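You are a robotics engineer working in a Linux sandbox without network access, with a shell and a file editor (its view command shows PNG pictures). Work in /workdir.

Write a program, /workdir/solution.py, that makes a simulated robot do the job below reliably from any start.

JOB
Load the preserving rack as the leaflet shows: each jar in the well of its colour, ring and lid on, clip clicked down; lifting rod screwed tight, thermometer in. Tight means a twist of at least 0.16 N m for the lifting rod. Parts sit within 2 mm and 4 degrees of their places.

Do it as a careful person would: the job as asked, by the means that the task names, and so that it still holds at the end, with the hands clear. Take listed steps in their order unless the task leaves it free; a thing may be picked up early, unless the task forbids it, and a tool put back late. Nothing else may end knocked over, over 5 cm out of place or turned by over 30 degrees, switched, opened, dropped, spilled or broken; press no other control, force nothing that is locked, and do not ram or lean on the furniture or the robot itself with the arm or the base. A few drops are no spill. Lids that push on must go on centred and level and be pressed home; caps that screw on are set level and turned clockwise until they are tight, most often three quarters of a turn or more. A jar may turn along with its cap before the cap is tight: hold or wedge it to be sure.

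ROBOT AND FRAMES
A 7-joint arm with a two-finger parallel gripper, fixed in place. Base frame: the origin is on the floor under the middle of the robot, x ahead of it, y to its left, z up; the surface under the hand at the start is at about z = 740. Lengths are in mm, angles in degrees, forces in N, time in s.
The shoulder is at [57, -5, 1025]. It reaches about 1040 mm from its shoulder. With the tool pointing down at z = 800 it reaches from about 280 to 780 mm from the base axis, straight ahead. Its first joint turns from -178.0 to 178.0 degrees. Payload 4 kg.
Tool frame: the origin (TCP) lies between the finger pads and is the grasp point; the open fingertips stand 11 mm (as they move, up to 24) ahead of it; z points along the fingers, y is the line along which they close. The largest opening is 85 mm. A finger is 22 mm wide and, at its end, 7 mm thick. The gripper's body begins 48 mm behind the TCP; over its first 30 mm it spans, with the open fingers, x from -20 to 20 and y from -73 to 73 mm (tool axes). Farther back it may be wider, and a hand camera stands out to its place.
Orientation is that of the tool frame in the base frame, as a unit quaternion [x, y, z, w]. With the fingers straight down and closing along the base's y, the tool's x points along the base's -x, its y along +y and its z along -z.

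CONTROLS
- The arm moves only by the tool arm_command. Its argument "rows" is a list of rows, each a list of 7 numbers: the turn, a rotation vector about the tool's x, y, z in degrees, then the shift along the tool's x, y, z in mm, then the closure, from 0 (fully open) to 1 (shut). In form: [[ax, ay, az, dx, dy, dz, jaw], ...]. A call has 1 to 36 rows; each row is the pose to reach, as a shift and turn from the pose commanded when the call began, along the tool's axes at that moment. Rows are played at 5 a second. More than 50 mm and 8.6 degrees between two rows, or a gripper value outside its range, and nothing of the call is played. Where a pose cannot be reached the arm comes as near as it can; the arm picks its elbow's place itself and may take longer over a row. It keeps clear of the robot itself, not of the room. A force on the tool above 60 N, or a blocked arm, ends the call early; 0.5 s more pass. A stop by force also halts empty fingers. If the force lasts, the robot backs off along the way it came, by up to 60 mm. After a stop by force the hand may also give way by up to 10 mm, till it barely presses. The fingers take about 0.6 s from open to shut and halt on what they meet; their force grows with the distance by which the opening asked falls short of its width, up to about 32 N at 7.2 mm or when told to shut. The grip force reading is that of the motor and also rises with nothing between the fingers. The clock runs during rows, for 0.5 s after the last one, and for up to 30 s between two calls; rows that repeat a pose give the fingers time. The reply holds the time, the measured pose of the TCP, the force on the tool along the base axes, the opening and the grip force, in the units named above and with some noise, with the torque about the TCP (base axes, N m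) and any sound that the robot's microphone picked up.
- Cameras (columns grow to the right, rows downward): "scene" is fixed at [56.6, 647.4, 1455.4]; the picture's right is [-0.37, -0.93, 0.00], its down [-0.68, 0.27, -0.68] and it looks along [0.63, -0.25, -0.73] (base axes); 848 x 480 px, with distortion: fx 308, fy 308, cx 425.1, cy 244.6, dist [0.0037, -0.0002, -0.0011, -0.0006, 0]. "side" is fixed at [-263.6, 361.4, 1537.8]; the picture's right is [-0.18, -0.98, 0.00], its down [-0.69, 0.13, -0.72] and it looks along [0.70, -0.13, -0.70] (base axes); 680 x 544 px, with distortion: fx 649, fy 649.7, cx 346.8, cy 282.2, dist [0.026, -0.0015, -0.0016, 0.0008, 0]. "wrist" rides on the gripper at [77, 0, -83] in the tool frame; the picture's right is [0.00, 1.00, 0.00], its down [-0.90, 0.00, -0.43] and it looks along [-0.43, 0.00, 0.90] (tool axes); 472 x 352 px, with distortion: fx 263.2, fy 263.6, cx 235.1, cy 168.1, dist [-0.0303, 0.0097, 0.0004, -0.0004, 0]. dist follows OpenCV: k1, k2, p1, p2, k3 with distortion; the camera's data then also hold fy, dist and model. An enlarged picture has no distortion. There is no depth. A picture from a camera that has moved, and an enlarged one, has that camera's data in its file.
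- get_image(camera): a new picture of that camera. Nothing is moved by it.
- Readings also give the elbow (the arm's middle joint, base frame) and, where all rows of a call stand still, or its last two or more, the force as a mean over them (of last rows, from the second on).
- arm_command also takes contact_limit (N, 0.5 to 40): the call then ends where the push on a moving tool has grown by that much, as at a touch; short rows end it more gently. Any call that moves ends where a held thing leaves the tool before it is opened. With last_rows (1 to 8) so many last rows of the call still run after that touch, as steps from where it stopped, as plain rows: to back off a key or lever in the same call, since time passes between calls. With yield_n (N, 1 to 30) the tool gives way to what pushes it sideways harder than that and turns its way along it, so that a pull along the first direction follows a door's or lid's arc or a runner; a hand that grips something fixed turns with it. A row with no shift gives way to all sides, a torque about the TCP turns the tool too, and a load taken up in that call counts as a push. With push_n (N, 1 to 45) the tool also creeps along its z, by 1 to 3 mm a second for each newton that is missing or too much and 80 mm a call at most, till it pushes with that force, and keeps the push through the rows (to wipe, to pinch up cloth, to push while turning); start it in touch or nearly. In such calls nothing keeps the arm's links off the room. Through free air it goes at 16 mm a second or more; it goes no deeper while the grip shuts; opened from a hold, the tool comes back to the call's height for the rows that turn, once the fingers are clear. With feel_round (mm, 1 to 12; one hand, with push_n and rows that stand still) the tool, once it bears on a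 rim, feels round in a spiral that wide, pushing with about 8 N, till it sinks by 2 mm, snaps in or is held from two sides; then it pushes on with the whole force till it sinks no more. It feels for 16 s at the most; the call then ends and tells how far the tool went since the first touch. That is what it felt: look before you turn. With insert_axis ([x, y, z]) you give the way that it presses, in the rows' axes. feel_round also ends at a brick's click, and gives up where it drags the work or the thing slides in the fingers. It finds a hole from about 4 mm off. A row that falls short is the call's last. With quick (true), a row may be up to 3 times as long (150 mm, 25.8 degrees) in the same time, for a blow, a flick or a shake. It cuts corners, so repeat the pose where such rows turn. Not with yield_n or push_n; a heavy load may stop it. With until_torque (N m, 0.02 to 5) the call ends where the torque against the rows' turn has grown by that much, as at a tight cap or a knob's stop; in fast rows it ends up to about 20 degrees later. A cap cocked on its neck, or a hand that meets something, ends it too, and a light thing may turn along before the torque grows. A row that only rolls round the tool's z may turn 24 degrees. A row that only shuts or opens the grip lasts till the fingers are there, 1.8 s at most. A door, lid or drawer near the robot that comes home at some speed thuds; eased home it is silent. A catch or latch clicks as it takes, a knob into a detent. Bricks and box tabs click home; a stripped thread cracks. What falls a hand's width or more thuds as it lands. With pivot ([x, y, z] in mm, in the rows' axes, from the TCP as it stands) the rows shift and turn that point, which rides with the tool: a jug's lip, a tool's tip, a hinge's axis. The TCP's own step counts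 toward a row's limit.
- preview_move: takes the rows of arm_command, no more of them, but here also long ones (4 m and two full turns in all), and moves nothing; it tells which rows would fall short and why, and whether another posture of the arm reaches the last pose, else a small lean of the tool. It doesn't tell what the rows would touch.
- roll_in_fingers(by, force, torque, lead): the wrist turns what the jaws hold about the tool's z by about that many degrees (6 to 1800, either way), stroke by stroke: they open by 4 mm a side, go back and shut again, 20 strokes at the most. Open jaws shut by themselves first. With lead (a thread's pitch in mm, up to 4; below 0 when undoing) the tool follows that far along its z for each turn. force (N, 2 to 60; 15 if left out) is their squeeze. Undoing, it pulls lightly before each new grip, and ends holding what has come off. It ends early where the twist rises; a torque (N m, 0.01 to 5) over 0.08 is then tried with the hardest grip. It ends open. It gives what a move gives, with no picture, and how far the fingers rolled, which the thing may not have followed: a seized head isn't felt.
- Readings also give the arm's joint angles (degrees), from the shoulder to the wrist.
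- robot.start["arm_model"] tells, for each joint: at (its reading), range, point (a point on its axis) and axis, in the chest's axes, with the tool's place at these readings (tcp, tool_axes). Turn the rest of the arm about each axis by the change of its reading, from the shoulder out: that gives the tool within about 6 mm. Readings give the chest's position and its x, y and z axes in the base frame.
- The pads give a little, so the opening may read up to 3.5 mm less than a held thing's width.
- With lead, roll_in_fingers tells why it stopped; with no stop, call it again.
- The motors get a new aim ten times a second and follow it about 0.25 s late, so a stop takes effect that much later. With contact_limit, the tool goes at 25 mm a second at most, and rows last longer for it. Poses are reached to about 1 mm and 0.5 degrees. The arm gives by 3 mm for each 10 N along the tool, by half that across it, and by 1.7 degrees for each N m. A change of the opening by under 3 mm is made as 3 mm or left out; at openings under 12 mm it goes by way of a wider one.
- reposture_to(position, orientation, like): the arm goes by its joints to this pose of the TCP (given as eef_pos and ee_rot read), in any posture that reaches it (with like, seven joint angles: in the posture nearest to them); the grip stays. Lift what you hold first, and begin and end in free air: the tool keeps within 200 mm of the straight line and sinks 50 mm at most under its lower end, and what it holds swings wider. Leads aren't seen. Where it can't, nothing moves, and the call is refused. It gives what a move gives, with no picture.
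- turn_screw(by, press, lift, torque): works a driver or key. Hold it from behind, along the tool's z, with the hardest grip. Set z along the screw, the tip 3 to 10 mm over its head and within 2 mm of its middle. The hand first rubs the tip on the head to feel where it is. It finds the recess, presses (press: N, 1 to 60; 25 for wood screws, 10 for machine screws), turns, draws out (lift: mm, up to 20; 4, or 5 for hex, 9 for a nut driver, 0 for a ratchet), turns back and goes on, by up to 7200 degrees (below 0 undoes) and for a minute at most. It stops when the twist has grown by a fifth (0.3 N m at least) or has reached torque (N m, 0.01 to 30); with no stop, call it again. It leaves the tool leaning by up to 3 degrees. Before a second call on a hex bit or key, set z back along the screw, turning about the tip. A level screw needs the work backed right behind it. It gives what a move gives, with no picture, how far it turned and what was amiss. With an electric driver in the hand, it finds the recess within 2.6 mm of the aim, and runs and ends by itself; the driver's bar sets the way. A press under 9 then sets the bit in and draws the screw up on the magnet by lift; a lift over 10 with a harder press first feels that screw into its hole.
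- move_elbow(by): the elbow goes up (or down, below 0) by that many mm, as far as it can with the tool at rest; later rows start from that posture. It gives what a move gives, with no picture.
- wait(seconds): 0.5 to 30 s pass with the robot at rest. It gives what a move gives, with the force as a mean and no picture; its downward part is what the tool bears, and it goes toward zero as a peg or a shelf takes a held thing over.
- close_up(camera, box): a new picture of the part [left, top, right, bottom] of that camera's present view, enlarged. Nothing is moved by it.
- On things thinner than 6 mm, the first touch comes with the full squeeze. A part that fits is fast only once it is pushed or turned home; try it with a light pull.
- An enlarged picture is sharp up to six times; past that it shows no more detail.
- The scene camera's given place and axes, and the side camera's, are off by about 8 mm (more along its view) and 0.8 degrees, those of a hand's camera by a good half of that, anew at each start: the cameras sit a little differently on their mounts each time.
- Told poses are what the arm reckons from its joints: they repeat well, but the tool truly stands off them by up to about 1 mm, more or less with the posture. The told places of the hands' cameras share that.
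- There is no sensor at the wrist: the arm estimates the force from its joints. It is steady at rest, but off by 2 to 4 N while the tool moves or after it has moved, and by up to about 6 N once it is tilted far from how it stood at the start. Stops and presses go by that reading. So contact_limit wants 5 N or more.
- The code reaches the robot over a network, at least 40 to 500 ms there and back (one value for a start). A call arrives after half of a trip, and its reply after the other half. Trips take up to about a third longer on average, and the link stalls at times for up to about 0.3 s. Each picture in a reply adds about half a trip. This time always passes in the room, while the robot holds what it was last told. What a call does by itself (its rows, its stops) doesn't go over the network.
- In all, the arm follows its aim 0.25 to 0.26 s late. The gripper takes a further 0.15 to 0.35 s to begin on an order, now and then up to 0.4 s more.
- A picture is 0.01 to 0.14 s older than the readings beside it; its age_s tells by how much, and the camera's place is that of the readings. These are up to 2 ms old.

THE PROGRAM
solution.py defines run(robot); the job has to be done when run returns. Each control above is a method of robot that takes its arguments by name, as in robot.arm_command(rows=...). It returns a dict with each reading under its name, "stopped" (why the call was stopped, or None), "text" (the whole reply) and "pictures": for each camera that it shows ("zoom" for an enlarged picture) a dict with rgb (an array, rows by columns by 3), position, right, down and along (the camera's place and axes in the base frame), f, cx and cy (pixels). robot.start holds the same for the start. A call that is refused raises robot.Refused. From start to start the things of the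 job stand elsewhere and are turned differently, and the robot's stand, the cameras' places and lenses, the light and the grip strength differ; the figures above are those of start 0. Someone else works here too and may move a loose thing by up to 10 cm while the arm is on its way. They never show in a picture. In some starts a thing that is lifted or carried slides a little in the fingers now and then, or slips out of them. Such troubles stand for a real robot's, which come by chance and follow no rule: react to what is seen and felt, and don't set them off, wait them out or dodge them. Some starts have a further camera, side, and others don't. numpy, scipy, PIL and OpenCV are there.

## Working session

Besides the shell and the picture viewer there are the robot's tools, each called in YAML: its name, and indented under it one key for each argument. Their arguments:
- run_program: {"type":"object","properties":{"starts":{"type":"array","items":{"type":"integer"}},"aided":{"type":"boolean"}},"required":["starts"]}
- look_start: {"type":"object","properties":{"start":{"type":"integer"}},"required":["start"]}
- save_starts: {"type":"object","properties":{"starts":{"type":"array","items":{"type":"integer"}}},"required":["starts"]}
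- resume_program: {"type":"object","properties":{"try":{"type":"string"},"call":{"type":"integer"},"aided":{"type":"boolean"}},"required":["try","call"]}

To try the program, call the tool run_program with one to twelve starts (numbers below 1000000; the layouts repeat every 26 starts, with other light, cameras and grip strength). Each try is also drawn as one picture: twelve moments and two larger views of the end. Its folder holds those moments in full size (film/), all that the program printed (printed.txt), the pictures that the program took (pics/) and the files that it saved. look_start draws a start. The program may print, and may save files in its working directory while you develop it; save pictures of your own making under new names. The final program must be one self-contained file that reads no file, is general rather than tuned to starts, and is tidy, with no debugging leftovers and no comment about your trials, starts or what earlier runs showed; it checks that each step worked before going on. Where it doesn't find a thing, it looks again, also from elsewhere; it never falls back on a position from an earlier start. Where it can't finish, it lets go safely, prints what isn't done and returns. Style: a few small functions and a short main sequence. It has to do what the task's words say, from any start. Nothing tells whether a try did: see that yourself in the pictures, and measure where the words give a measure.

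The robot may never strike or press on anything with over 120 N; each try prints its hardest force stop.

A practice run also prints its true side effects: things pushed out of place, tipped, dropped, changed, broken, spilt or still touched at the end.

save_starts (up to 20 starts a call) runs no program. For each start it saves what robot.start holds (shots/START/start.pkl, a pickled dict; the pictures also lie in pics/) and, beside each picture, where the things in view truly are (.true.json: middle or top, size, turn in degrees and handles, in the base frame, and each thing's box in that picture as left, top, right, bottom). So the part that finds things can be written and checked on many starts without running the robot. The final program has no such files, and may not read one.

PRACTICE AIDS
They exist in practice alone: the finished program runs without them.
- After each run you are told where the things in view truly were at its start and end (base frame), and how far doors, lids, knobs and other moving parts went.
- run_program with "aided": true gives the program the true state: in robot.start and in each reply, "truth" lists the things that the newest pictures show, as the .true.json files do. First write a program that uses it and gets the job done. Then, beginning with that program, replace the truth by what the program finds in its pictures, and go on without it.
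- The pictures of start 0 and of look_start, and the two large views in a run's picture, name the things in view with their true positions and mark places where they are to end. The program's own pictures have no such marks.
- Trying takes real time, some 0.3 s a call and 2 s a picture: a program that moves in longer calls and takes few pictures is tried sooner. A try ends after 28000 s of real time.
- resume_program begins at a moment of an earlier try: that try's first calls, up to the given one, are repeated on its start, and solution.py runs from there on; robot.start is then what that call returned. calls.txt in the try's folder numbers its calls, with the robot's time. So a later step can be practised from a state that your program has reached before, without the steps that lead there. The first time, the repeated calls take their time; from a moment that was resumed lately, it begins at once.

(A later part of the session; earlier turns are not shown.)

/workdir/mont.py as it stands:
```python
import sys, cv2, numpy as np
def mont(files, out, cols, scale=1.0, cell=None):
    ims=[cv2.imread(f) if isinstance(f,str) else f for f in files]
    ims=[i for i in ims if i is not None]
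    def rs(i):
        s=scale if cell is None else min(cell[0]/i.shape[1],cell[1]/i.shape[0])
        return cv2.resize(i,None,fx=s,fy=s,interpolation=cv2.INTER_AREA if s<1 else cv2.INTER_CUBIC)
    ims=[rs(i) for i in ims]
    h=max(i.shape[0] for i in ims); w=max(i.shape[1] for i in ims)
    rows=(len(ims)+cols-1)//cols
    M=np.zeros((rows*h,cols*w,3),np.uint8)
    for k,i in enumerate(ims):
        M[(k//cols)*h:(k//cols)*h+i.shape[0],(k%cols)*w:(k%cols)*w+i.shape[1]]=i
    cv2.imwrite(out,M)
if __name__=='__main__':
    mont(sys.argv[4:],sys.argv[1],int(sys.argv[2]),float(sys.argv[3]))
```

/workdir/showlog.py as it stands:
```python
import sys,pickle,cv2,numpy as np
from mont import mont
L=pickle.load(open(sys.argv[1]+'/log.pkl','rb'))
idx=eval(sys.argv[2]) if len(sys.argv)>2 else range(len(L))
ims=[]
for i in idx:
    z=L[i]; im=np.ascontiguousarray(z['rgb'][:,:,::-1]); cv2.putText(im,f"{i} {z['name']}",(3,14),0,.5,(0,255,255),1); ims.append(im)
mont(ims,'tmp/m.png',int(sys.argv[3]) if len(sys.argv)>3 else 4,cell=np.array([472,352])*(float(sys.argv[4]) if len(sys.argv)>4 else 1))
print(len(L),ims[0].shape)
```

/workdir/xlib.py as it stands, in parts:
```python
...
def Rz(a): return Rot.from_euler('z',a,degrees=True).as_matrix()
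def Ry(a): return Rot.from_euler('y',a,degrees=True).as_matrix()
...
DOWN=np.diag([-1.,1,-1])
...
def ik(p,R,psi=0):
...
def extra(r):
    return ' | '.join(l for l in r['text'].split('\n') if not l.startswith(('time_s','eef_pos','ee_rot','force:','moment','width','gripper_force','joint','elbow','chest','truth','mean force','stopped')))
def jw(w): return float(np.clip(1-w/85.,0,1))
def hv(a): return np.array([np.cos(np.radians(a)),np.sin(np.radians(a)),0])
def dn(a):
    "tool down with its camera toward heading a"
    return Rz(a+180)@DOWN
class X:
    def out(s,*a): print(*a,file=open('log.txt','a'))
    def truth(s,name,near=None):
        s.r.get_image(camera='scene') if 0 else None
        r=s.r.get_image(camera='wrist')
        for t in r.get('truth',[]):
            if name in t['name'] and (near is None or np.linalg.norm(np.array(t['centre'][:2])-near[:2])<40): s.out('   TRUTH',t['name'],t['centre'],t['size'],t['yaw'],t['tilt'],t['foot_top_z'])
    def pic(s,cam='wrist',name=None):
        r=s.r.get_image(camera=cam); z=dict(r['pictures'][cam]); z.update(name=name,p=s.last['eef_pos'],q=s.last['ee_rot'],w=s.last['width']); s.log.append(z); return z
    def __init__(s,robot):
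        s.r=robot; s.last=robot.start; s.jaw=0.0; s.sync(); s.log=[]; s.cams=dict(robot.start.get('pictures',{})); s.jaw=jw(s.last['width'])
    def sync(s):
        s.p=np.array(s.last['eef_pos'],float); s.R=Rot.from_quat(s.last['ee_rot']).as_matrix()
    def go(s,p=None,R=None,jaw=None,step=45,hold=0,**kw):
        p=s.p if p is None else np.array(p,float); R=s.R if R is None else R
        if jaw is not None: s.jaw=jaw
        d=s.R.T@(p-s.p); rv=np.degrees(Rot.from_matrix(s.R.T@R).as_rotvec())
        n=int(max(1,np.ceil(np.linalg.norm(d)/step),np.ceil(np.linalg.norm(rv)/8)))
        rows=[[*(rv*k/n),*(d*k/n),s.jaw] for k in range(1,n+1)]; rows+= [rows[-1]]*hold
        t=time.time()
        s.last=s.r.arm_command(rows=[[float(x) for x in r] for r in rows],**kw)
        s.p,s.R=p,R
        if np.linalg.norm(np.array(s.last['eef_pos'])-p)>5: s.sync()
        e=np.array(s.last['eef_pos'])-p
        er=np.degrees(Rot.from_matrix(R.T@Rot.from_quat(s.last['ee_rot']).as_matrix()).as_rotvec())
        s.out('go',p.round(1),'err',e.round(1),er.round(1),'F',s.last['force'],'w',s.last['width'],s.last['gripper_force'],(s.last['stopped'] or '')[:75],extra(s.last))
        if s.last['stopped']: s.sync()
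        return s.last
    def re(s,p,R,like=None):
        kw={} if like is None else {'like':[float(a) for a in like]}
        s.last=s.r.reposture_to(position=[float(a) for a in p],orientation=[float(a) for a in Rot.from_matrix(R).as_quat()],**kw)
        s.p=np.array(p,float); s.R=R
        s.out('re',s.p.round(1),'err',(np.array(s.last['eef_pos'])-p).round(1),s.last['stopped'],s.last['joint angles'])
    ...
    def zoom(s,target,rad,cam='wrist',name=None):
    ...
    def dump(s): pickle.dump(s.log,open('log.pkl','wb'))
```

View /workdir/tmp/m.png

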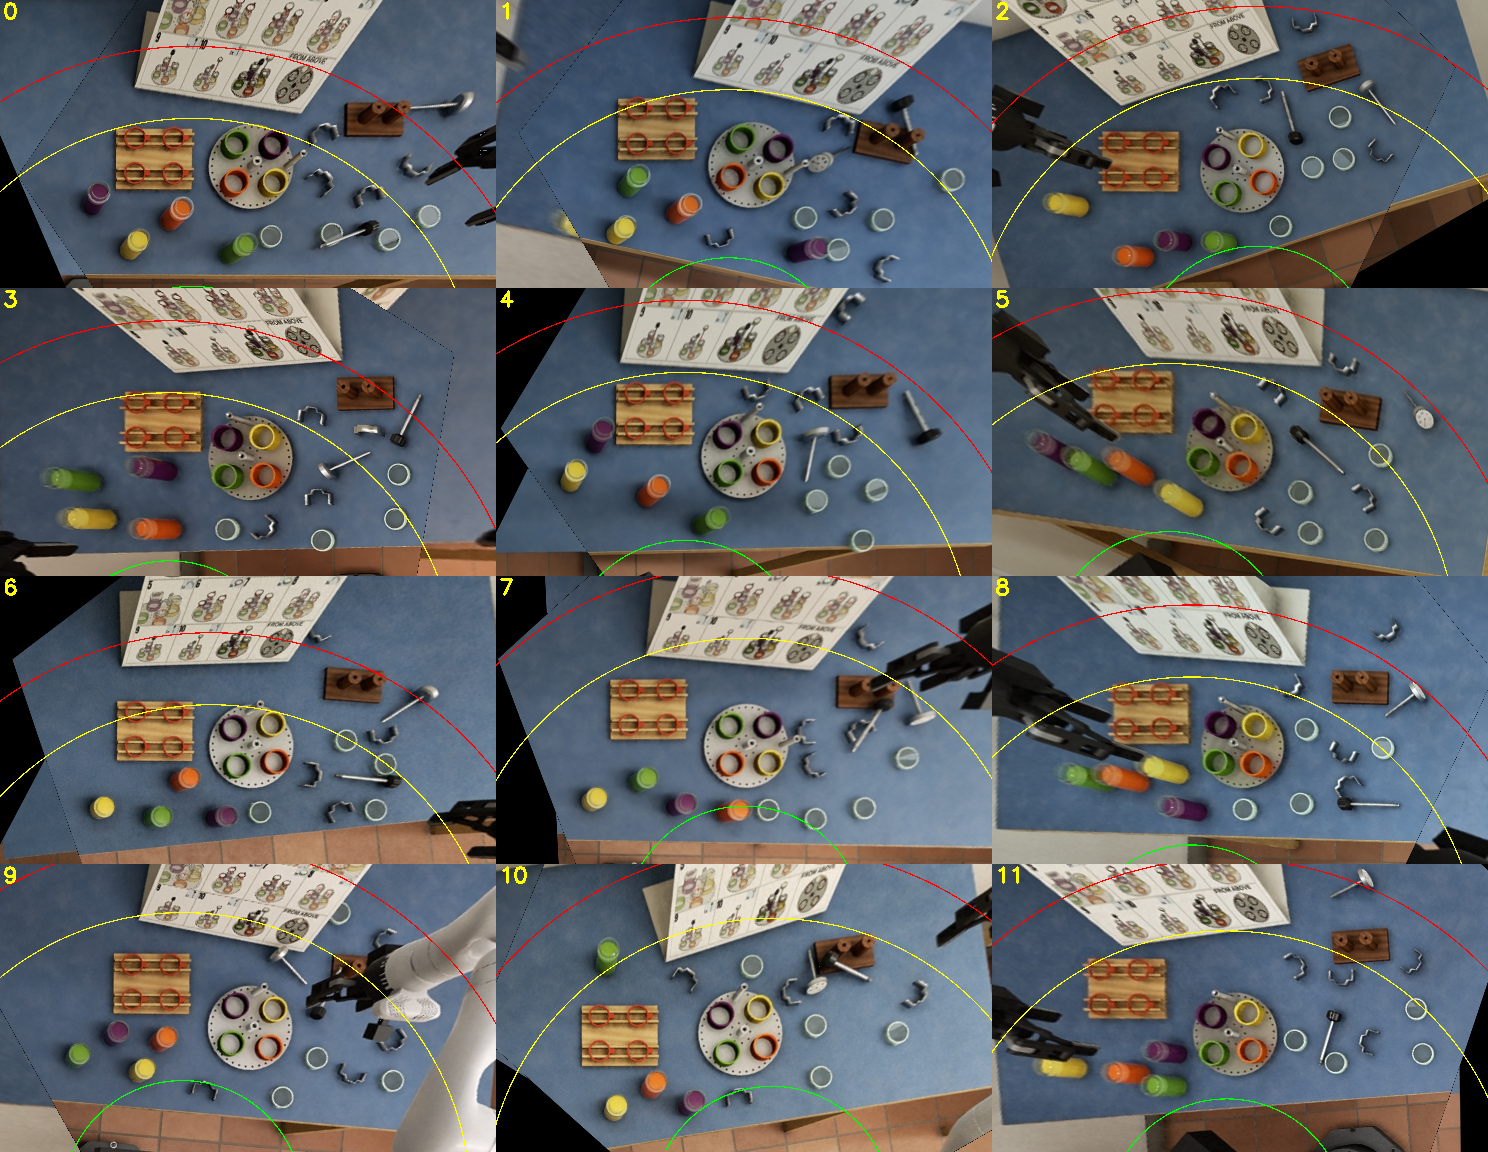

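View /workdir/tmp/m2.png

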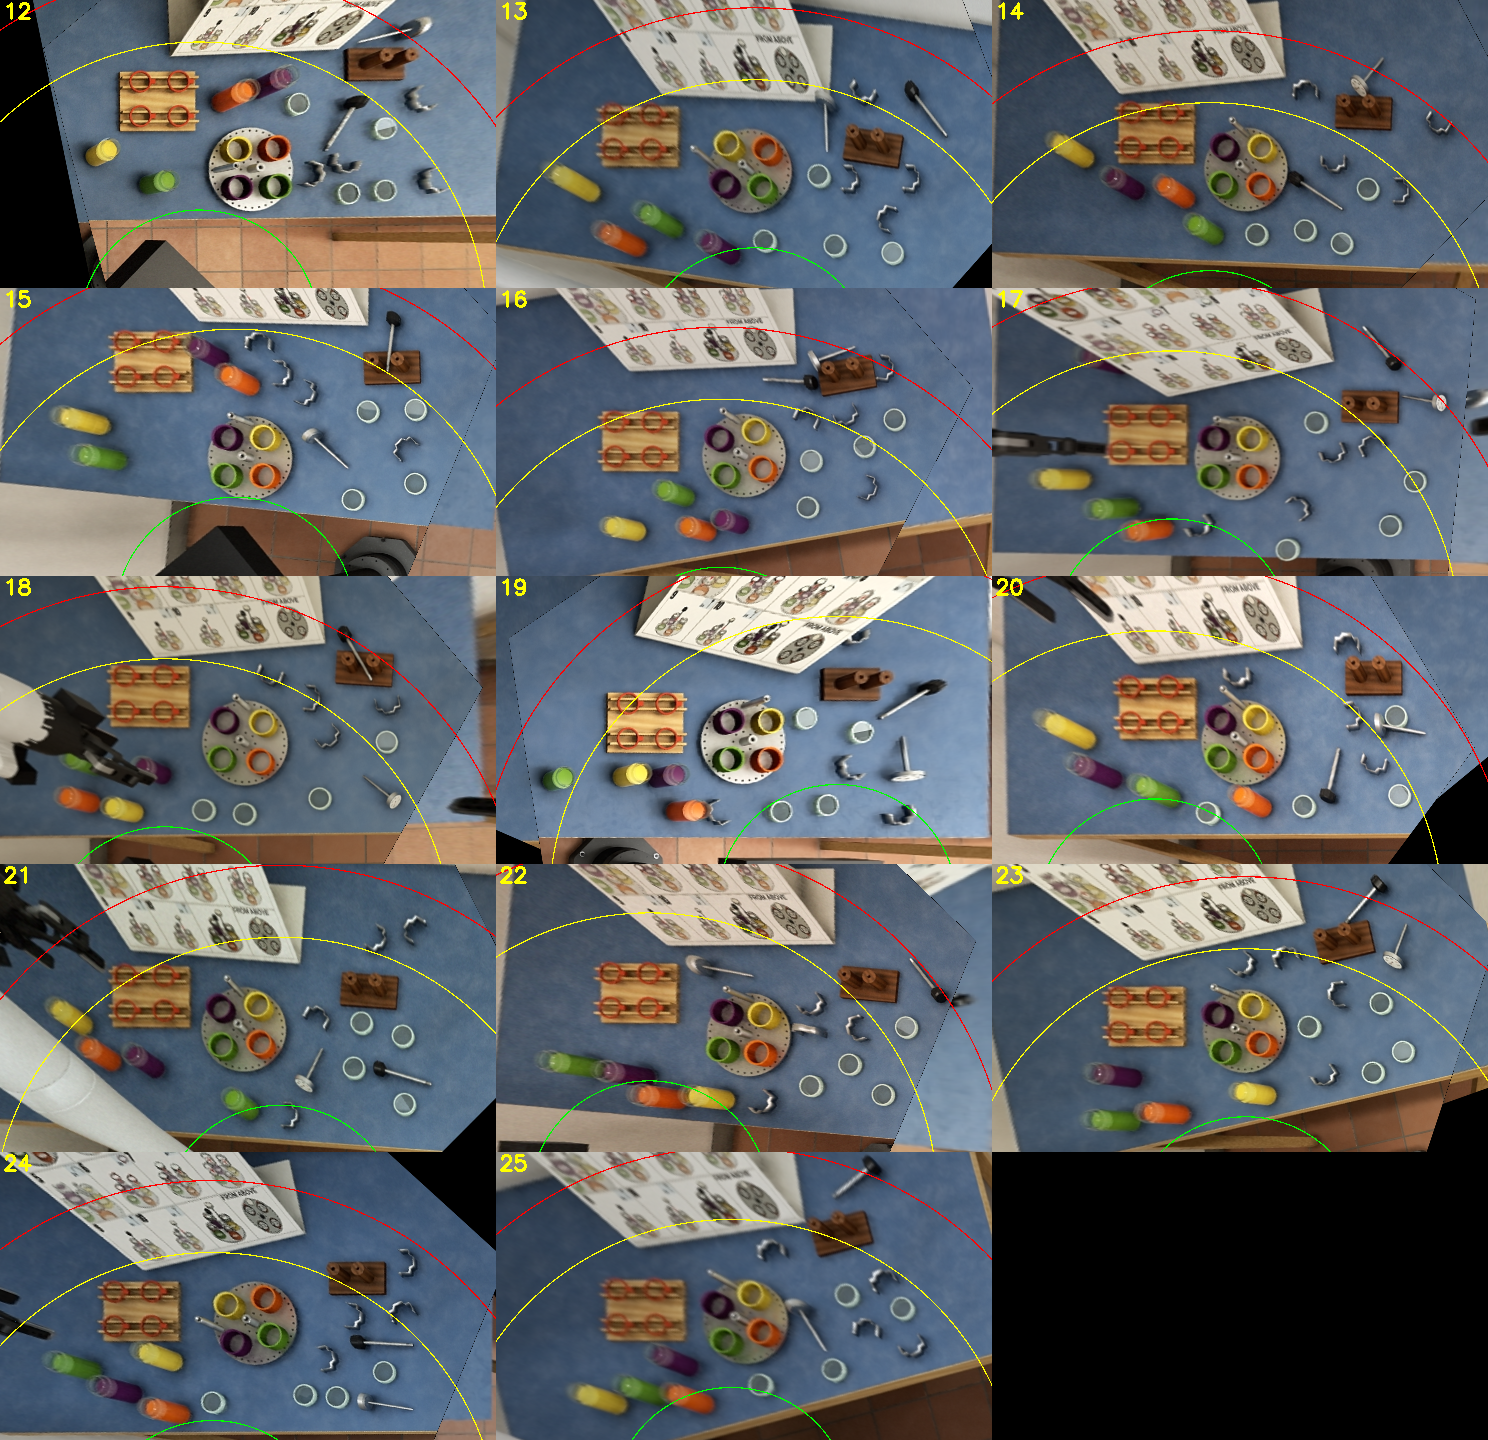

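```bash
cd /workdir; python3 - <<'E'
s=open('xlib.py').read()
s=s.replace("        if np.linalg.norm(np.array(s.last['eef_pos'])-p)>5: s.sync()\n","")
s=s.replace("(s.last['stopped'] or '')[:75]","(s.last['stopped'] or '').replace('the force on the tool changed by as much as was asked','TOUCH')[:150]")
s=s.replace("class X:","""def tip(w): return 24.2-57+np.sqrt(57**2-max(w/2-6.3,0)**2)
def tl(a,t):
    "camera toward heading a, fingers tilted by t toward a"
    return Rz(a)@Ry(-t)@Rz(180)@DOWN
class X:
    def touch(s,dz,lim=6):
        r=s.go(s.p+[0,0,-dz],contact_limit=lim); return r['eef_pos'][2]
    def up(s,dz,**k): return s.go(s.p+[0,0,dz],**k)
    def grip(s,w): return s.go(jaw=jw(w),hold=4)""")
open('xlib.py','w').write(s)
E
cat > head.txt <<'E'
def run(robot):
    x=X(robot)
    try: main(x,robot)
    finally: x.dump()
E
cat xlib.py head.txt > solution.py; cat >> solution.py <<'E'
def main(x,robot):
    W=np.array([514,320.9,0])
    c=np.array([427,440,0])+(-5+26.5+12.5)*hv(-45)
    x.go(c+[0,0,900],dn(135),jaw=jw(19)); x.go(c+[0,0,787]); x.touch(15,5); x.grip(0); x.up(80); x.truth('ring',c+30*hv(135))
    for i in range(2): x.up(-50); x.up(50)
    T=W+39*hv(135)
    x.go(T+[0,0,860],dn(-45)); x.go(T+[0,0,840],hold=1); x.zoom(W+[0,0,815],45,name='ringover'); x.truth('ring',W)
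    x.touch(20,5); x.truth('ring',W); x.zoom(W+[0,0,805],45,name='ringon')
    x.grip(19); x.up(50); x.truth('ring',W); x.zoom(W+[0,0,805],45,'side',name='ringon')
    c=np.array([491,163,0])
    x.go(c+[0,0,880],dn(0),jaw=jw(70)); x.go(c+[0,0,763],hold=1); x.grip(46); x.up(100)
    x.go(W+[0,0,860],dn(-45)); x.go(W+[0,0,840]); x.touch(25,8); x.grip(68); x.up(50); x.truth('lid',W); x.truth('ring',W)
    c=np.array([675,171,0]); S=np.array([480,160,0])
    x.go(c+[0,0,880],dn(-4)); x.go(c+[0,0,762],jaw=jw(72),hold=1); x.grip(0); x.zoom(c+[0,0,750],45,name='clip'); x.up(100)
    x.go(S+[0,0,860],dn(75)); x.go(S+[0,0,860],dn(150)); x.go(S+[0,0,770]); x.touch(15); x.grip(72); x.up(120); x.truth('clip',S)
    x.go(S+[0,0,880],dn(60))
    R=tl(-30,45); corner=S+hv(-30)*(-2)+[0,0,741.5]; p=corner-tip(57)*R[:,2]+11*R[:,0]
    x.go(p-60*R[:,2],R); x.go(p,hold=1); x.zoom(S+[0,0,750],45,'side',name='clip'); x.grip(0); x.up(100); x.zoom(S+[0,0,850],45,name='clip'); x.truth('clip',S)
    A=Rot.from_rotvec(np.radians(90)*hv(60)).as_matrix(); R2=A@R; off=A@(p-S-[0,0,748]); x.out(R2.round(2),off)
    x.go(S+[0,0,860],R2); R3=Rz(130)@R2; off=Rz(130)@off; x.out(ik(S+off+[0,0,759],R3))
    x.go(S+off+[0,0,860],R3); x.go(S+off+[0,0,768]); x.touch(15,5); x.truth('clip',S); x.grip(72); x.go(x.p-60*x.R[:,2]); x.zoom(S+[0,0,760],45,'side',name='clip'); x.truth('clip',S)
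E
```

```text
(no output)
```

resume_program:
  try: "008_start0"
  call: 10
  aided: true

```text
start 0: the program ran to its end; ended at 100 s after 62 calls; force stops 1, the hardest at 60 N; side effects: none; picture: runs/010_start0/film.png
truly, at the start (base frame, mm): preserving rack middle [580.0, 321.0, 766.0], turned -135.0 degrees; green baby food jar middle [394.0, 202.0, 772.0], turned -27.0 degrees; rubber sealing ring middle [360.0, 507.0, 756.0], turned 45.0 degrees; glass jar lid middle [801.0, -76.0, 746.0], turned -119.0 degrees; orange baby food jar middle [347.0, 367.0, 772.0], turned -107.0 degrees; rubber sealing ring middle [427.0, 440.0, 756.0], turned 45.0 degrees; glass jar lid middle [491.0, 163.0, 746.0], turned 41.0 degrees; yellow baby food jar middle [224.0, 386.0, 772.0], turned -76.0 degrees; rubber sealing ring middle [421.0, 568.0, 756.0], turned 45.0 degrees; glass jar lid middle [600.0, 61.0, 746.0], turned 22.0 degrees; purple baby food jar middle [235.0, 531.0, 772.0], turned 174.0 degrees; rubber sealing ring middle [488.0, 501.0, 756.0], turned 45.0 degrees; glass jar lid middle [691.0, -48.0, 746.0], turned -134.0 degrees; preserving thermometer middle [995.0, 109.0, 752.0], turned 42.0 degrees; spring clip middle [864.0, 33.0, 748.0], turned -69.0 degrees; spring clip middle [675.0, 171.0, 748.0], turned 86.0 degrees
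truly, at the end (base frame, mm): preserving rack middle [580.0, 321.0, 766.0], turned -135.0 degrees; green baby food jar middle [381.0, 205.0, 772.0], turned -33.0 degrees; rubber sealing ring middle [360.0, 507.0, 756.0], turned 45.0 degrees; glass jar lid middle [801.0, -76.0, 746.0], turned -119.0 degrees; orange baby food jar middle [514.0, 321.0, 779.0], turned -106.0 degrees; rubber sealing ring middle [492.0, 341.0, 778.0], turned -133.0 degrees; glass jar lid middle [514.0, 320.0, 813.0], turned -4.0 degrees; yellow baby food jar middle [224.0, 386.0, 772.0], turned -76.0 degrees; rubber sealing ring middle [421.0, 568.0, 756.0], turned 45.0 degrees; glass jar lid middle [600.0, 61.0, 746.0], turned 22.0 degrees; purple baby food jar middle [235.0, 531.0, 772.0], turned 174.0 degrees; rubber sealing ring middle [488.0, 501.0, 756.0], turned 45.0 degrees; glass jar lid middle [691.0, -48.0, 746.0], turned -134.0 degrees; preserving thermometer middle [995.0, 109.0, 752.0], turned 42.0 degrees; spring clip middle [864.0, 33.0, 748.0], turned -69.0 degrees; spring clip middle [487.0, 156.0, 748.0], turned -115.0 degrees
```

```bash
cd /workdir; d=$(ls -d runs/* | tail -1); cut -c1-260 $d/log.txt; python3 showlog.py $d "range(len(L))" 4 0.8; tail -1 $d/calls.txt
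```

```text
go [451. 416. 900.] err [-0.2  0.4  0.4] [ 0.  -0.3  0. ] F [1.0, 0.6, -1.1] w 19.2 0.1  
go [451. 416. 787.] err [0.6 0.8 0.5] [-0.1 -0.1  0.2] F [-0.3, -0.1, 1.4] w 19.2 0.0  
go [451. 416. 772.] err [ 0.1 -0.6  7.1] [0.  0.  0.2] F [-0.6, 1.8, 1.4] w 19.2 0.1 stopped in row 1: TOUCH; the commanded pose now lies on the row's line, as far along as the tool got 
go [451.1 415.4 779.1] err [0.  0.8 0.1] [0. 0. 0.] F [-0.2, 0.6, 0.0] w 12.0 31.7  
go [451.1 415.4 859.1] err [-0.9  0.6  0.5] [0. 0. 0.] F [-0.5, 1.9, -1.9] w 12.0 31.6  
   TRUTH rubber sealing ring [426.0, 440.0, 837.0] [53.0, 63.0, 2.0] 45.0 2 [835.0, 840.0]
go [451.1 415.4 809.1] err [-0.4  0.6 -0.5] [-0.  -0.1  0. ] F [-1.2, -0.4, -1.2] w 12.0 31.8  
go [451.1 415.4 859.1] err [-0.7  0.8  0.4] [-0.1  0.   0. ] F [0.1, 1.2, -1.1] w 12.0 31.7  
go [451.1 415.4 809.1] err [-0.2  0.6  1. ] [-0.1 -0.1  0. ] F [0.2, 0.6, -1.2] w 12.0 31.4  
go [451.1 415.4 859.1] err [-0.2  1.  -0.1] [0. 0. 0.] F [0.8, -0.1, 0.0] w 12.0 31.8  
go [486.4 348.5 860. ] err [-0.7  0.6 -0.6] [0. 0. 0.] F [-0.5, 1.1, -0.2] w 12.0 32.2  
go [486.4 348.5 840. ] err [ 0.5  0.7 -0.3] [ 0.   0.1 -0.1] F [0.4, 0.5, 0.9] w 0.0 24.4 stopped in row 2: the held thing left the tool; the commanded pose is now the measured one 
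   TRUTH rubber sealing ring [508.0, 323.0, 808.0] [53.0, 63.0, 2.0] -122.0 10 [801.0, 816.0]
go [486.9 349.2 819.7] err [-0.5 -0.1 -0.5] [0. 0. 0.] F [0.0, -0.4, -0.9] w 0.0 24.3  
   TRUTH rubber sealing ring [493.0, 340.0, 779.0] [53.0, 63.0, 2.0] -135.0 80 [747.0, 810.0]
go [486.9 349.2 819.7] err [-0.1 -0.3  0. ] [0. 0. 0.] F [0.1, -0.3, -0.8] w 18.8 0.1  
go [486.9 349.2 869.7] err [-0.6 -0.1  0.5] [0. 0. 0.] F [-0.2, -0.1, -0.7] w 18.8 0.1  
   TRUTH rubber sealing ring [493.0, 340.0, 779.0] [53.0, 63.0, 2.0] -135.0 80 [747.0, 810.0]
go [491. 163. 880.] err [-0.9 -0.2 -0.1] [0.2 0.2 0.1] F [-0.4, -0.3, -0.2] w 70.8 0.0  
go [491. 163. 763.] err [-0.7 -0.1 -0.9] [0.  0.1 0.3] F [0.1, 0.1, -0.5] w 70.8 0.1  
go [491. 163. 763.] err [-0.7  0.1  0.5] [-0.1  0.2  0.3] F [-0.6, -0.3, 3.6] w 53.6 31.1  
go [491. 163. 863.] err [-0.6 -0.1  0.3] [0.1 0.2 0.3] F [-1.4, 1.4, -0.6] w 53.6 31.6  
go [514.  320.9 860. ] err [0.2 0.1 0.2] [-0.   0.3 -0.3] F [-2.4, 1.7, 0.7] w 53.6 31.3  
go [514.  320.9 840. ] err [-0.7 -0.5  0.6] [0.  0.1 0.2] F [-1.1, 0.2, -0.2] w 53.6 31.4  
go [514.  320.9 815. ] err [ 0.4  0.4 15.3] [ 0.1 -0.   0. ] F [-1.7, -0.3, -1.1] w 53.6 31.6 stopped in row 1: TOUCH; the commanded pose now lies on the row's line, as far along as the tool got 
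go [514.4 321.3 830.3] err [-0.4 -1.1  0.1] [0. 0. 0.] F [-0.6, 0.4, -1.9] w 68.8 0.0  
go [514.4 321.3 880.3] err [-0.4 -0.6  0.2] [-0.1  0.1 -0. ] F [-0.5, -0.3, -0.4] w 68.8 0.0  
   TRUTH glass jar lid [514.0, 320.0, 813.0] [54.0, 54.0, 12.0] -4.0 7 [802.0, 823.0]
   TRUTH rubber sealing ring [492.0, 341.0, 778.0] [53.0, 63.0, 2.0] -133.0 79 [747.0, 810.0]
go [675. 171. 880.] err [-0.5 -1.  -0.1] [ 0.1 -0.2  0. ] F [-0.1, -0.8, 0.0] w 68.8 0.0  
go [675. 171. 762.] err [-0.5 -0.2 -0.7] [ 0.1 -0.2  0. ] F [0.5, 0.2, -0.3] w 72.8 0.0  
go [675. 171. 762.] err [-0.6 -0.1 -0.7] [ 0.1 -0.2  0. ] F [0.6, 0.2, 0.1] w 61.2 31.5  
go [675. 171. 862.] err [-0.7 -0.3 -0.3] [-0.  -0.2  0. ] F [-1.9, -0.7, -1.3] w 60.8 30.5  
go [480. 160. 860.] err [-0.8 -0.4  0.1] [ 0.2 -0.  -0. ] F [0.2, 1.2, 0.0] w 60.8 29.5  
go [480. 160. 860.] err [-0.4 -0.4 -0.1] [-0.1 -0.1  0.3] F [-1.3, -0.1, 0.3] w 60.8 30.7  
go [480. 160. 770.] err [-1.2 -0.1 -0.7] [-0.1 -0.1 -0.2] F [0.7, 0.9, 1.5] w 60.8 30.2  
go [480. 160. 755.] err [-0.9 -1.1  6.1] [-0.1 -0.2 -0.1] F [-1.3, 0.4, 1.3] w 60.8 30.4 stopped in row 1: TOUCH; the commanded pose now lies on the row's line, as far along as the tool got 
go [479.1 158.9 761.1] err [0.3 0.8 0.2] [0. 0. 0.] F [-1.3, 0.8, 0.1] w 72.4 0.1  
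go [479.1 158.9 881.1] err [0.4 0.4 0.7] [-0.1  0.   0. ] F [-1.6, 0.8, -1.2] w 72.4 0.0  
   TRUTH spring clip [482.0, 158.0, 748.0] [62.0, 16.0, 38.0] -120.0 90 [740.0, 756.0]
go [480. 160. 880.] err [0.9 0.4 0.2] [0.4 0.1 0.1] F [0.0, 1.1, -0.4] w 72.4 0.1  
go [436.2 185.3 805.6] err [0.3 0.9 0.4] [0.  0.1 0. ] F [-0.9, 0.5, 2.6] w 72.4 0.1  
go [472.9 164.1 763.2] err [-12.1   8.5  14.8] [-0.1 -0.4 -0.1] F [-1.5, 2.0, 2.4] w 72.4 0.1 stopped in row 3: the force on the tool passed its limit at 60 N (the readings are from after the stop); the commanded pose is now the measured one stops so far: 1, t
go [460.8 172.6 778. ] err [ 0.  -0.9  0.2] [-0.2  0.2 -0. ] F [-2.4, 0.8, 3.3] w 0.0 23.1  stops so far: 1, the hardest at 60 N
go [460.8 172.6 878. ] err [-0.5  0.2 -0.4] [-0.1  0.  -0. ] F [0.3, 0.2, 1.4] w 0.0 23.1  stops so far: 1, the hardest at 60 N
   TRUTH spring clip [488.0, 155.0, 748.0] [62.0, 16.0, 38.0] -115.0 90 [740.0, 756.0]
[[ 0.61 -0.5  -0.61]
 [-0.35 -0.87  0.35]
 [-0.71 -0.   -0.71]] [13.17014376 -7.60378604  8.1512229 ]
go [480. 160. 860.] err [-0.1  0.   1.2] [-0.1  0.7  0.3] F [-2.1, -0.6, -0.2] w 0.0 23.4  stops so far: 1, the hardest at 60 N
[45.82938555 59.06659712 -0.         85.2299028  37.43894992 70.57068373
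 30.11427497]
go [477.4 175.  868.2] err [-0.4  0.6 -0.6] [-0.1 -0.6 -0.1] F [-0.8, -0.2, 1.7] w 0.0 22.8  stops so far: 1, the hardest at 60 N
go [477.4 175.  776.2] err [ 0.1 -1.3  4. ] [ 0.2 -1.   0.3] F [-2.0, 2.2, 13.9] w 0.0 22.6  stops so far: 1, the hardest at 60 N
go [477.4 175.  761.2] err [-0.1 -1.4 19.1] [ 0.1 -0.6  0.2] F [0.2, 1.9, 5.3] w 0.0 22.1 stopped in row 1: TOUCH; the commanded pose now lies on the row's line, as far along as the tool got stops so far: 1, the hardest at 60 N
   TRUTH spring clip [488.0, 156.0, 748.0] [62.0, 16.0, 38.0] -115.0 90 [740.0, 756.0]
go [477.3 173.6 780.3] err [0.5 0.  0.1] [-0.1  0.3  0.1] F [-0.1, 1.7, 2.4] w 72.4 0.0  stops so far: 1, the hardest at 60 N
go [469.9 215.8 822.3] err [-0.   0.9 -0.2] [-0.2  0.3  0.1] F [0.2, 1.2, 0.4] w 72.8 0.0  stops so far: 1, the hardest at 60 N
   TRUTH spring clip [487.0, 156.0, 748.0] [62.0, 16.0, 38.0] -115.0 90 [740.0, 756.0]
7 (351, 472, 3)
72 99.6 s get_image
```

View /workdir/tmp/m.png

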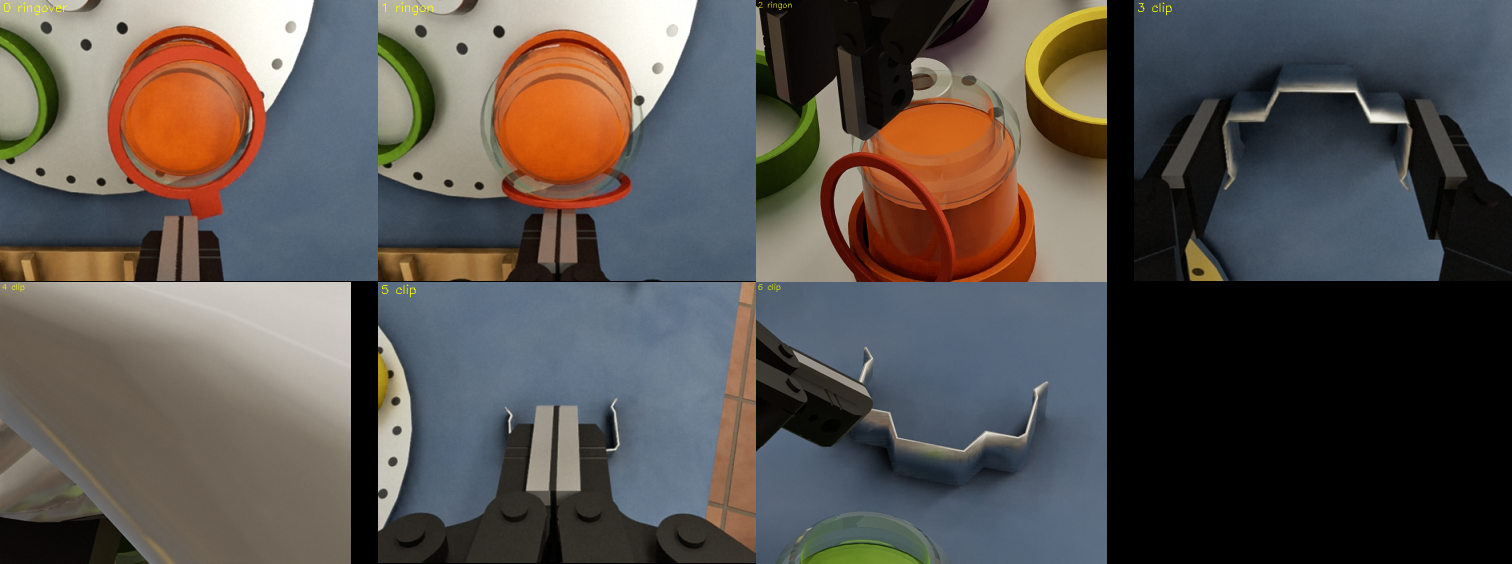

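```bash
cd /workdir; python3 - <<'E'
s=open('xlib.py').read()
s=s.replace("'mean force','stopped'","'mean force','stopped','stops so'").replace("[:150]",".replace('the commanded pose','cmd').replace(\"now lies on the row's line, as far along as the tool got\",'line')[:90]")
s=s.replace("        s.out('go'","        if s.verbose or s.last['stopped'] or extra(s.last) or hold>=4: s.out('go'").replace("s.log=[];","s.log=[]; s.verbose=False;")
open('xlib.py','w').write(s)
E
cat xlib.py head.txt > solution.py; cat >> solution.py <<'E'
def main(x,robot):
    C=np.array([580.4,320.7,0])
    R=dn(90); p=[347,367,900]; x.re(p,R,ik(p,R))
    for c,a,y in (([347,367,0],180,90),([394,202,0],90,0),([224,386,0],-90,0),([235,531,0],0,90)):
        c=np.array(c); W=C+66.5*hv(a)
        x.go(c+[0,0,920],dn(y),jaw=0); x.go(c+[0,0,800]); x.grip(46); x.up(120); x.go(W+[0,0,920]); x.go(W+[0,0,830]); x.touch(35,8); x.grip(68); x.up(100)
    x.out('--- diameter')
    c=np.array([427,440,0])-5*hv(-45)
    x.go(c+[0,0,860],dn(135),jaw=jw(64)); x.go(c+[0,0,770.5]); x.grip(43); x.up(50,step=15); x.truth('ring',c); x.zoom(c+[0,0,806],45,name='43')
    x.r.wait(seconds=10); x.truth('ring',c); x.up(-48,step=15); x.grip(64); x.up(80)
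    x.out('--- tab gentle')
    c0=np.array([488,501,0])-5*hv(-45); c=c0+39*hv(-45)
    x.go(c+[0,0,860],dn(135),jaw=jw(19)); x.go(c+[0,0,787]); x.touch(15,5); x.grip(10); x.up(30); x.truth('ring',c0)
    for i in range(3): x.r.wait(seconds=8); x.truth('ring',c0)
    x.zoom(c0+[0,0,786],45,name='tab');x.up(-29); x.grip(19); x.up(80)
    x.out('--- tab, turn and deep')
    c0=np.array([360,507,0])-5*hv(-45); c=c0+39*hv(-45)
    x.go(c+[0,0,860],dn(135),jaw=jw(19)); x.go(c+[0,0,787]); x.touch(15,5); x.grip(9); x.up(4); z=x.p[2]
    for a in range(15,91,15): x.go(c0+39*hv(-45-a)+[0,0,z],dn(135-a))
    x.up(-3.5); x.grip(20); x.truth('ring',c0); x.up(-8); x.grip(0); x.up(40); x.truth('ring',c0); x.zoom(c0+[0,0,796],45,name='deep')
    for i in range(2): x.up(50); x.up(-50); x.r.wait(seconds=8); x.truth('ring',c0)
    x.up(50); W=C+66.5*hv(180); T=W+39*hv(135)
    x.go(T+[0,0,860],dn(-45)); x.go(T+[0,0,833],hold=1); x.zoom(W+[0,0,815],45,name='ringover'); x.truth('ring',W)
    x.go(T+[0,0,820.5],step=3); x.truth('ring',W); x.zoom(W+[0,0,805],45,name='ringon')
    x.grip(19); x.up(50); x.truth('ring',W); x.zoom(W+[0,0,805],45,'side',name='ringon')
E
```

```text
(no output)
```

run_program:
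  starts: [0]
  aided: true

```text
start 0: the program ran to its end; ended at 187 s after 103 calls; force stops 0; side effects: none; picture: runs/011_start0/film.png
truly, at the start (base frame, mm): preserving rack middle [580.0, 321.0, 766.0], turned -135.0 degrees; green baby food jar middle [394.0, 202.0, 772.0], turned -27.0 degrees; rubber sealing ring middle [360.0, 507.0, 756.0], turned 45.0 degrees; glass jar lid middle [801.0, -76.0, 746.0], turned -119.0 degrees; orange baby food jar middle [347.0, 367.0, 772.0], turned -107.0 degrees; rubber sealing ring middle [427.0, 440.0, 756.0], turned 45.0 degrees; glass jar lid middle [491.0, 163.0, 746.0], turned 41.0 degrees; yellow baby food jar middle [224.0, 386.0, 772.0], turned -76.0 degrees; rubber sealing ring middle [421.0, 568.0, 756.0], turned 45.0 degrees; glass jar lid middle [600.0, 61.0, 746.0], turned 22.0 degrees; purple baby food jar middle [235.0, 531.0, 772.0], turned 174.0 degrees; rubber sealing ring middle [488.0, 501.0, 756.0], turned 45.0 degrees; glass jar lid middle [691.0, -48.0, 746.0], turned -134.0 degrees; preserving thermometer middle [995.0, 109.0, 752.0], turned 42.0 degrees; spring clip middle [864.0, 33.0, 748.0], turned -69.0 degrees; spring clip middle [675.0, 171.0, 748.0], turned 86.0 degrees
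truly, at the end (base frame, mm): preserving rack middle [580.0, 321.0, 766.0], turned -135.0 degrees; green baby food jar middle [580.0, 387.0, 779.0], turned -27.0 degrees; rubber sealing ring middle [510.0, 325.0, 804.0], turned -135.0 degrees; glass jar lid middle [801.0, -76.0, 746.0], turned -119.0 degrees; orange baby food jar middle [514.0, 320.0, 779.0], turned -107.0 degrees; rubber sealing ring middle [427.0, 441.0, 756.0], turned 45.0 degrees; glass jar lid middle [491.0, 163.0, 746.0], turned 41.0 degrees; yellow baby food jar middle [227.0, 359.0, 772.0], turned -76.0 degrees; rubber sealing ring middle [421.0, 568.0, 756.0], turned 45.0 degrees; glass jar lid middle [600.0, 61.0, 746.0], turned 22.0 degrees; purple baby food jar middle [647.0, 321.0, 779.0], turned 174.0 degrees; rubber sealing ring middle [488.0, 502.0, 756.0], turned 44.0 degrees; glass jar lid middle [691.0, -48.0, 746.0], turned -134.0 degrees; preserving thermometer middle [995.0, 109.0, 752.0], turned 42.0 degrees; spring clip middle [864.0, 33.0, 748.0], turned -69.0 degrees; spring clip middle [675.0, 171.0, 748.0], turned 86.0 degrees
```

```bash
cd /workdir; d=$(ls -d runs/* | tail -1); cut -c1-200 $d/log.txt; python3 showlog.py $d "range(len(L))" 3 0.8; tail -1 $d/calls.txt
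```

```text
re [347. 367. 900.] err [ 0.6  0.2 -0.3] None [50.1, 29.9, -2.4, 95.1, 1.3, 55.1, 36.9]
go [347. 367. 800.] err [-0.1  0.   0.3] [ 0.2 -0.2  0.1] F [0.4, 1.0, -0.6] w 53.6 31.0  
go [513.9 320.7 795. ] err [ 0.8  0.5 12.4] [ 0.2 -0.   0.2] F [-0.6, 0.6, 0.3] w 53.6 31.3 stopped in row 1: TOUCH; cmd line 
go [514.7 321.2 807.4] err [-0.4 -1.   0.2] [0. 0. 0.] F [-0.8, -0.4, -0.2] w 68.4 0.0  
go [394. 202. 800.] err [-0.2 -1.  -0.4] [ 0.   0.  -0.1] F [-0.7, -2.3, 0.1] w 53.6 30.8  
go [580.4 387.2 795. ] err [-0.9  0.  11.6] [ 0.   0.  -0.1] F [-0.3, -0.6, 0.8] w 53.6 30.3 stopped in row 1: TOUCH; cmd line 
go [579.5 387.2 806.6] err [0. 0. 0.] [0. 0. 0.] F [0.0, -0.5, 0.5] w 68.4 0.1  
go [224. 386. 800.] err [ 0.1  0.2 -0.7] [ 0.   0.1 -0. ] F [-1.0, 1.1, -0.3] w 53.2 25.1  
go [224. 386. 920.] err [-0.4 -0.3 -0.8] [ 0.1  0.2 -0. ] F [-0.3, -0.6, 0.0] w 44.4 0.0 stopped in row 3: the held thing left the tool; cmd is now the measured one 
go [580.4 254.2 795. ] err [ 0.3  0.  -0.1] [-0.1  0.1 -0.1] F [0.5, -0.9, 0.1] w 68.4 0.2  
go [235. 531. 800.] err [ 0.  -0.2  0.8] [ 0.2 -0.  -0. ] F [-0.9, -0.9, 2.5] w 53.6 31.4  
go [646.9 320.7 795. ] err [-0.1  0.1 12.7] [ 0.2 -0.  -0. ] F [-1.9, 0.1, -0.4] w 53.6 31.0 stopped in row 1: TOUCH; cmd line 
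go [646.8 320.8 807.7] err [0.  0.1 0. ] [0. 0. 0.] F [-1.4, 0.5, -0.4] w 68.4 0.0  
--- diameter
go [423.5 443.5 770.5] err [ 0.  -0.1 -0.9] [ 0.  -0.3  0. ] F [-0.5, 1.7, 0.7] w 41.6 1.4  
   TRUTH rubber sealing ring [427.0, 441.0, 756.0] [53.0, 63.0, 2.0] 45.0 0 [755.0, 757.0]
   TRUTH rubber sealing ring [427.0, 441.0, 756.0] [53.0, 63.0, 2.0] 45.0 0 [755.0, 757.0]
go [423.5 443.5 772.5] err [ 0.3 -0.7  7.2] [-0.  -0.1 -0.1] F [-1.0, 0.5, 0.1] w 64.0 0.1  
--- tab gentle
go [512. 477. 772.] err [-0.  -0.5  7.2] [-0.  -0.1 -0.1] F [-1.3, -1.0, 1.8] w 19.6 0.2 stopped in row 1: TOUCH; cmd line 
go [512.  476.5 779.2] err [0.  0.  0.2] [0. 0. 0.] F [0.2, -0.3, 0.2] w 12.0 7.3  
   TRUTH rubber sealing ring [488.0, 501.0, 788.0] [53.0, 63.0, 2.0] 44.0 3 [785.0, 791.0]
   TRUTH rubber sealing ring [488.0, 501.0, 787.0] [53.0, 63.0, 2.0] 44.0 3 [784.0, 790.0]
   TRUTH rubber sealing ring [488.0, 501.0, 787.0] [53.0, 63.0, 2.0] 44.0 3 [784.0, 790.0]
   TRUTH rubber sealing ring [488.0, 501.0, 787.0] [53.0, 63.0, 2.0] 44.0 3 [784.0, 790.0]
go [512.  476.5 780.2] err [ 0.   0.1 -0.2] [ 0.1 -0.  -0. ] F [-0.1, 1.3, 1.8] w 18.4 0.1  
--- tab, turn and deep
go [384. 483. 772.] err [ 0.2 -0.3  7.2] [-0.  -0.1 -0.1] F [-1.3, -0.3, 2.1] w 18.4 0.1 stopped in row 1: TOUCH; cmd line 
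go [384.2 482.7 779.2] err [0.  0.  0.1] [0. 0. 0.] F [-2.0, 0.6, 1.3] w 12.0 9.0  
go [328.9 483.  779.7] err [0.  0.6 0. ] [ 0.  0. -0.] F [-0.3, -0.7, 1.0] w 19.6 0.1  
   TRUTH rubber sealing ring [353.0, 508.0, 756.0] [53.0, 63.0, 2.0] -46.0 0 [755.0, 757.0]
go [328.9 483.  771.7] err [0.1 0.6 0.4] [ 0.  0. -0.] F [-0.8, 0.8, 1.7] w 12.0 31.8  
   TRUTH rubber sealing ring [353.0, 507.0, 796.0] [53.0, 63.0, 2.0] -46.0 0 [795.0, 798.0]
   TRUTH rubber sealing ring [353.0, 507.0, 795.0] [53.0, 63.0, 2.0] -45.0 0 [794.0, 797.0]
   TRUTH rubber sealing ring [353.0, 507.0, 796.0] [53.0, 63.0, 2.0] -45.0 0 [795.0, 797.0]
   TRUTH rubber sealing ring [509.0, 324.0, 816.0] [53.0, 63.0, 2.0] -135.0 0 [815.0, 817.0]
   TRUTH rubber sealing ring [510.0, 325.0, 804.0] [53.0, 63.0, 2.0] -135.0 0 [803.0, 806.0]
go [486.3 348.3 820.5] err [-0.2  0.3 -0.3] [ 0.2 -0.2  0.2] F [0.7, 1.3, 1.8] w 18.8 0.2  
   TRUTH rubber sealing ring [510.0, 325.0, 804.0] [53.0, 63.0, 2.0] -135.0 0 [803.0, 805.0]
6 (351, 472, 3)
103 186.6 s close_up
```

View /workdir/tmp/m.png

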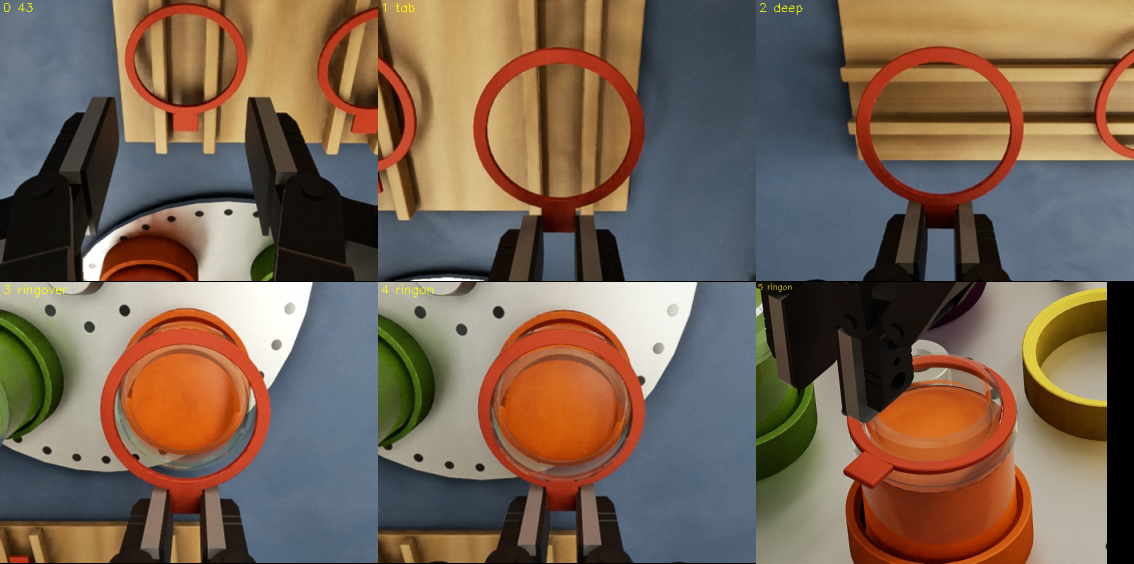

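```bash
cd /workdir; cat xlib.py head.txt > solution.py; cat >> solution.py <<'E'
def main(x,robot):
    C=np.array([580.4,320.7,0]); x.up(40)
    c=np.array([227,359,0]); W=C+66.5*hv(-90)
    x.go(c+[0,0,920],dn(0),jaw=0); x.go(c+[0,0,795]); x.grip(0); x.up(90,step=25); x.go(W+[0,0,885],step=25); x.go(W+[0,0,825]); x.touch(35,8); x.grip(68); x.up(100)
    W=C+66.5*hv(180)
    c=np.array([491,163,0])
    x.go(c+[0,0,880],dn(0),jaw=jw(70)); x.go(c+[0,0,763],hold=1); x.grip(46); x.up(100)
    x.go(W+[0,0,860],dn(-45)); x.go(W+[0,0,840]); x.touch(25,8); x.grip(68); x.up(50); x.truth('lid',W); x.truth('ring',W)
    c=np.array([675,171,0]); S=np.array([430,190,0])
    x.go(c+[0,0,880],dn(-4)); x.go(c+[0,0,762],jaw=jw(72),hold=1); x.grip(0); x.up(120)
    x.go(S+[0,0,880],dn(75)); x.go(S+[0,0,860],dn(160)); x.go(S+[0,0,770]); x.touch(15); x.grip(72); x.up(120); x.truth('clip',S)
    x.go(S+[0,0,880],dn(60))
    R=tl(-20,45); corner=S+hv(-20)*(-2)+[0,0,741.5]; p=corner-tip(61)*R[:,2]+11*R[:,0]
    x.go(p-60*R[:,2],R); x.go(p,hold=1); x.grip(0); x.up(100); x.zoom(S+[0,0,850],45,name='clip'); x.truth('clip',S)
    A=Rot.from_rotvec(np.radians(90)*hv(70)).as_matrix(); R2=A@R; off=A@(p-S-[0,0,748])
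    x.go(S+[0,0,860],dn(-20)); R3=Rz(125)@R2; off=Rz(125)@off; x.out(ik(S+off+[0,0,759],R3)); x.go(S+[0,0,860],dn(105))
    x.go(S+off+[0,0,860],R3); x.go(S+off+[0,0,768]); x.touch(15,5); x.truth('clip',S); x.grip(74); x.go(x.p-60*x.R[:,2]); x.zoom(S+[0,0,760],45,name='clip'); x.truth('clip',S)
    x.go(S+[0,0,860],dn(105)); x.go(S+[0,0,860],dn(15),jaw=jw(35)); x.go(S+[0,0,778-8+24]); x.zoom(S+[0,0,770],45,name='clip'); x.grip(0); x.up(100); x.zoom(S+[0,0,870],45,name='clip'); x.truth('clip',S)
    x.go(W+[0,0,890],dn(45)); x.go(W+[0,0,876]); x.verbose=True; x.touch(40,5); x.truth('clip',W); x.zoom(W+[0,0,820],45,'side',name='clip')
    for i in range(12):
        r=x.up(-2,hold=2)
        if r['force'][2]>35: break
    x.truth('clip',W); x.zoom(W+[0,0,820],45,'side',name='clip')
    x.grip(35); x.up(50); x.truth('clip',W); x.truth('lid',W); x.zoom(W+[0,0,820],45,name='clip'); x.zoom(W+[0,0,820],45,'side',name='clip')
E
```

```text
(no output)
```

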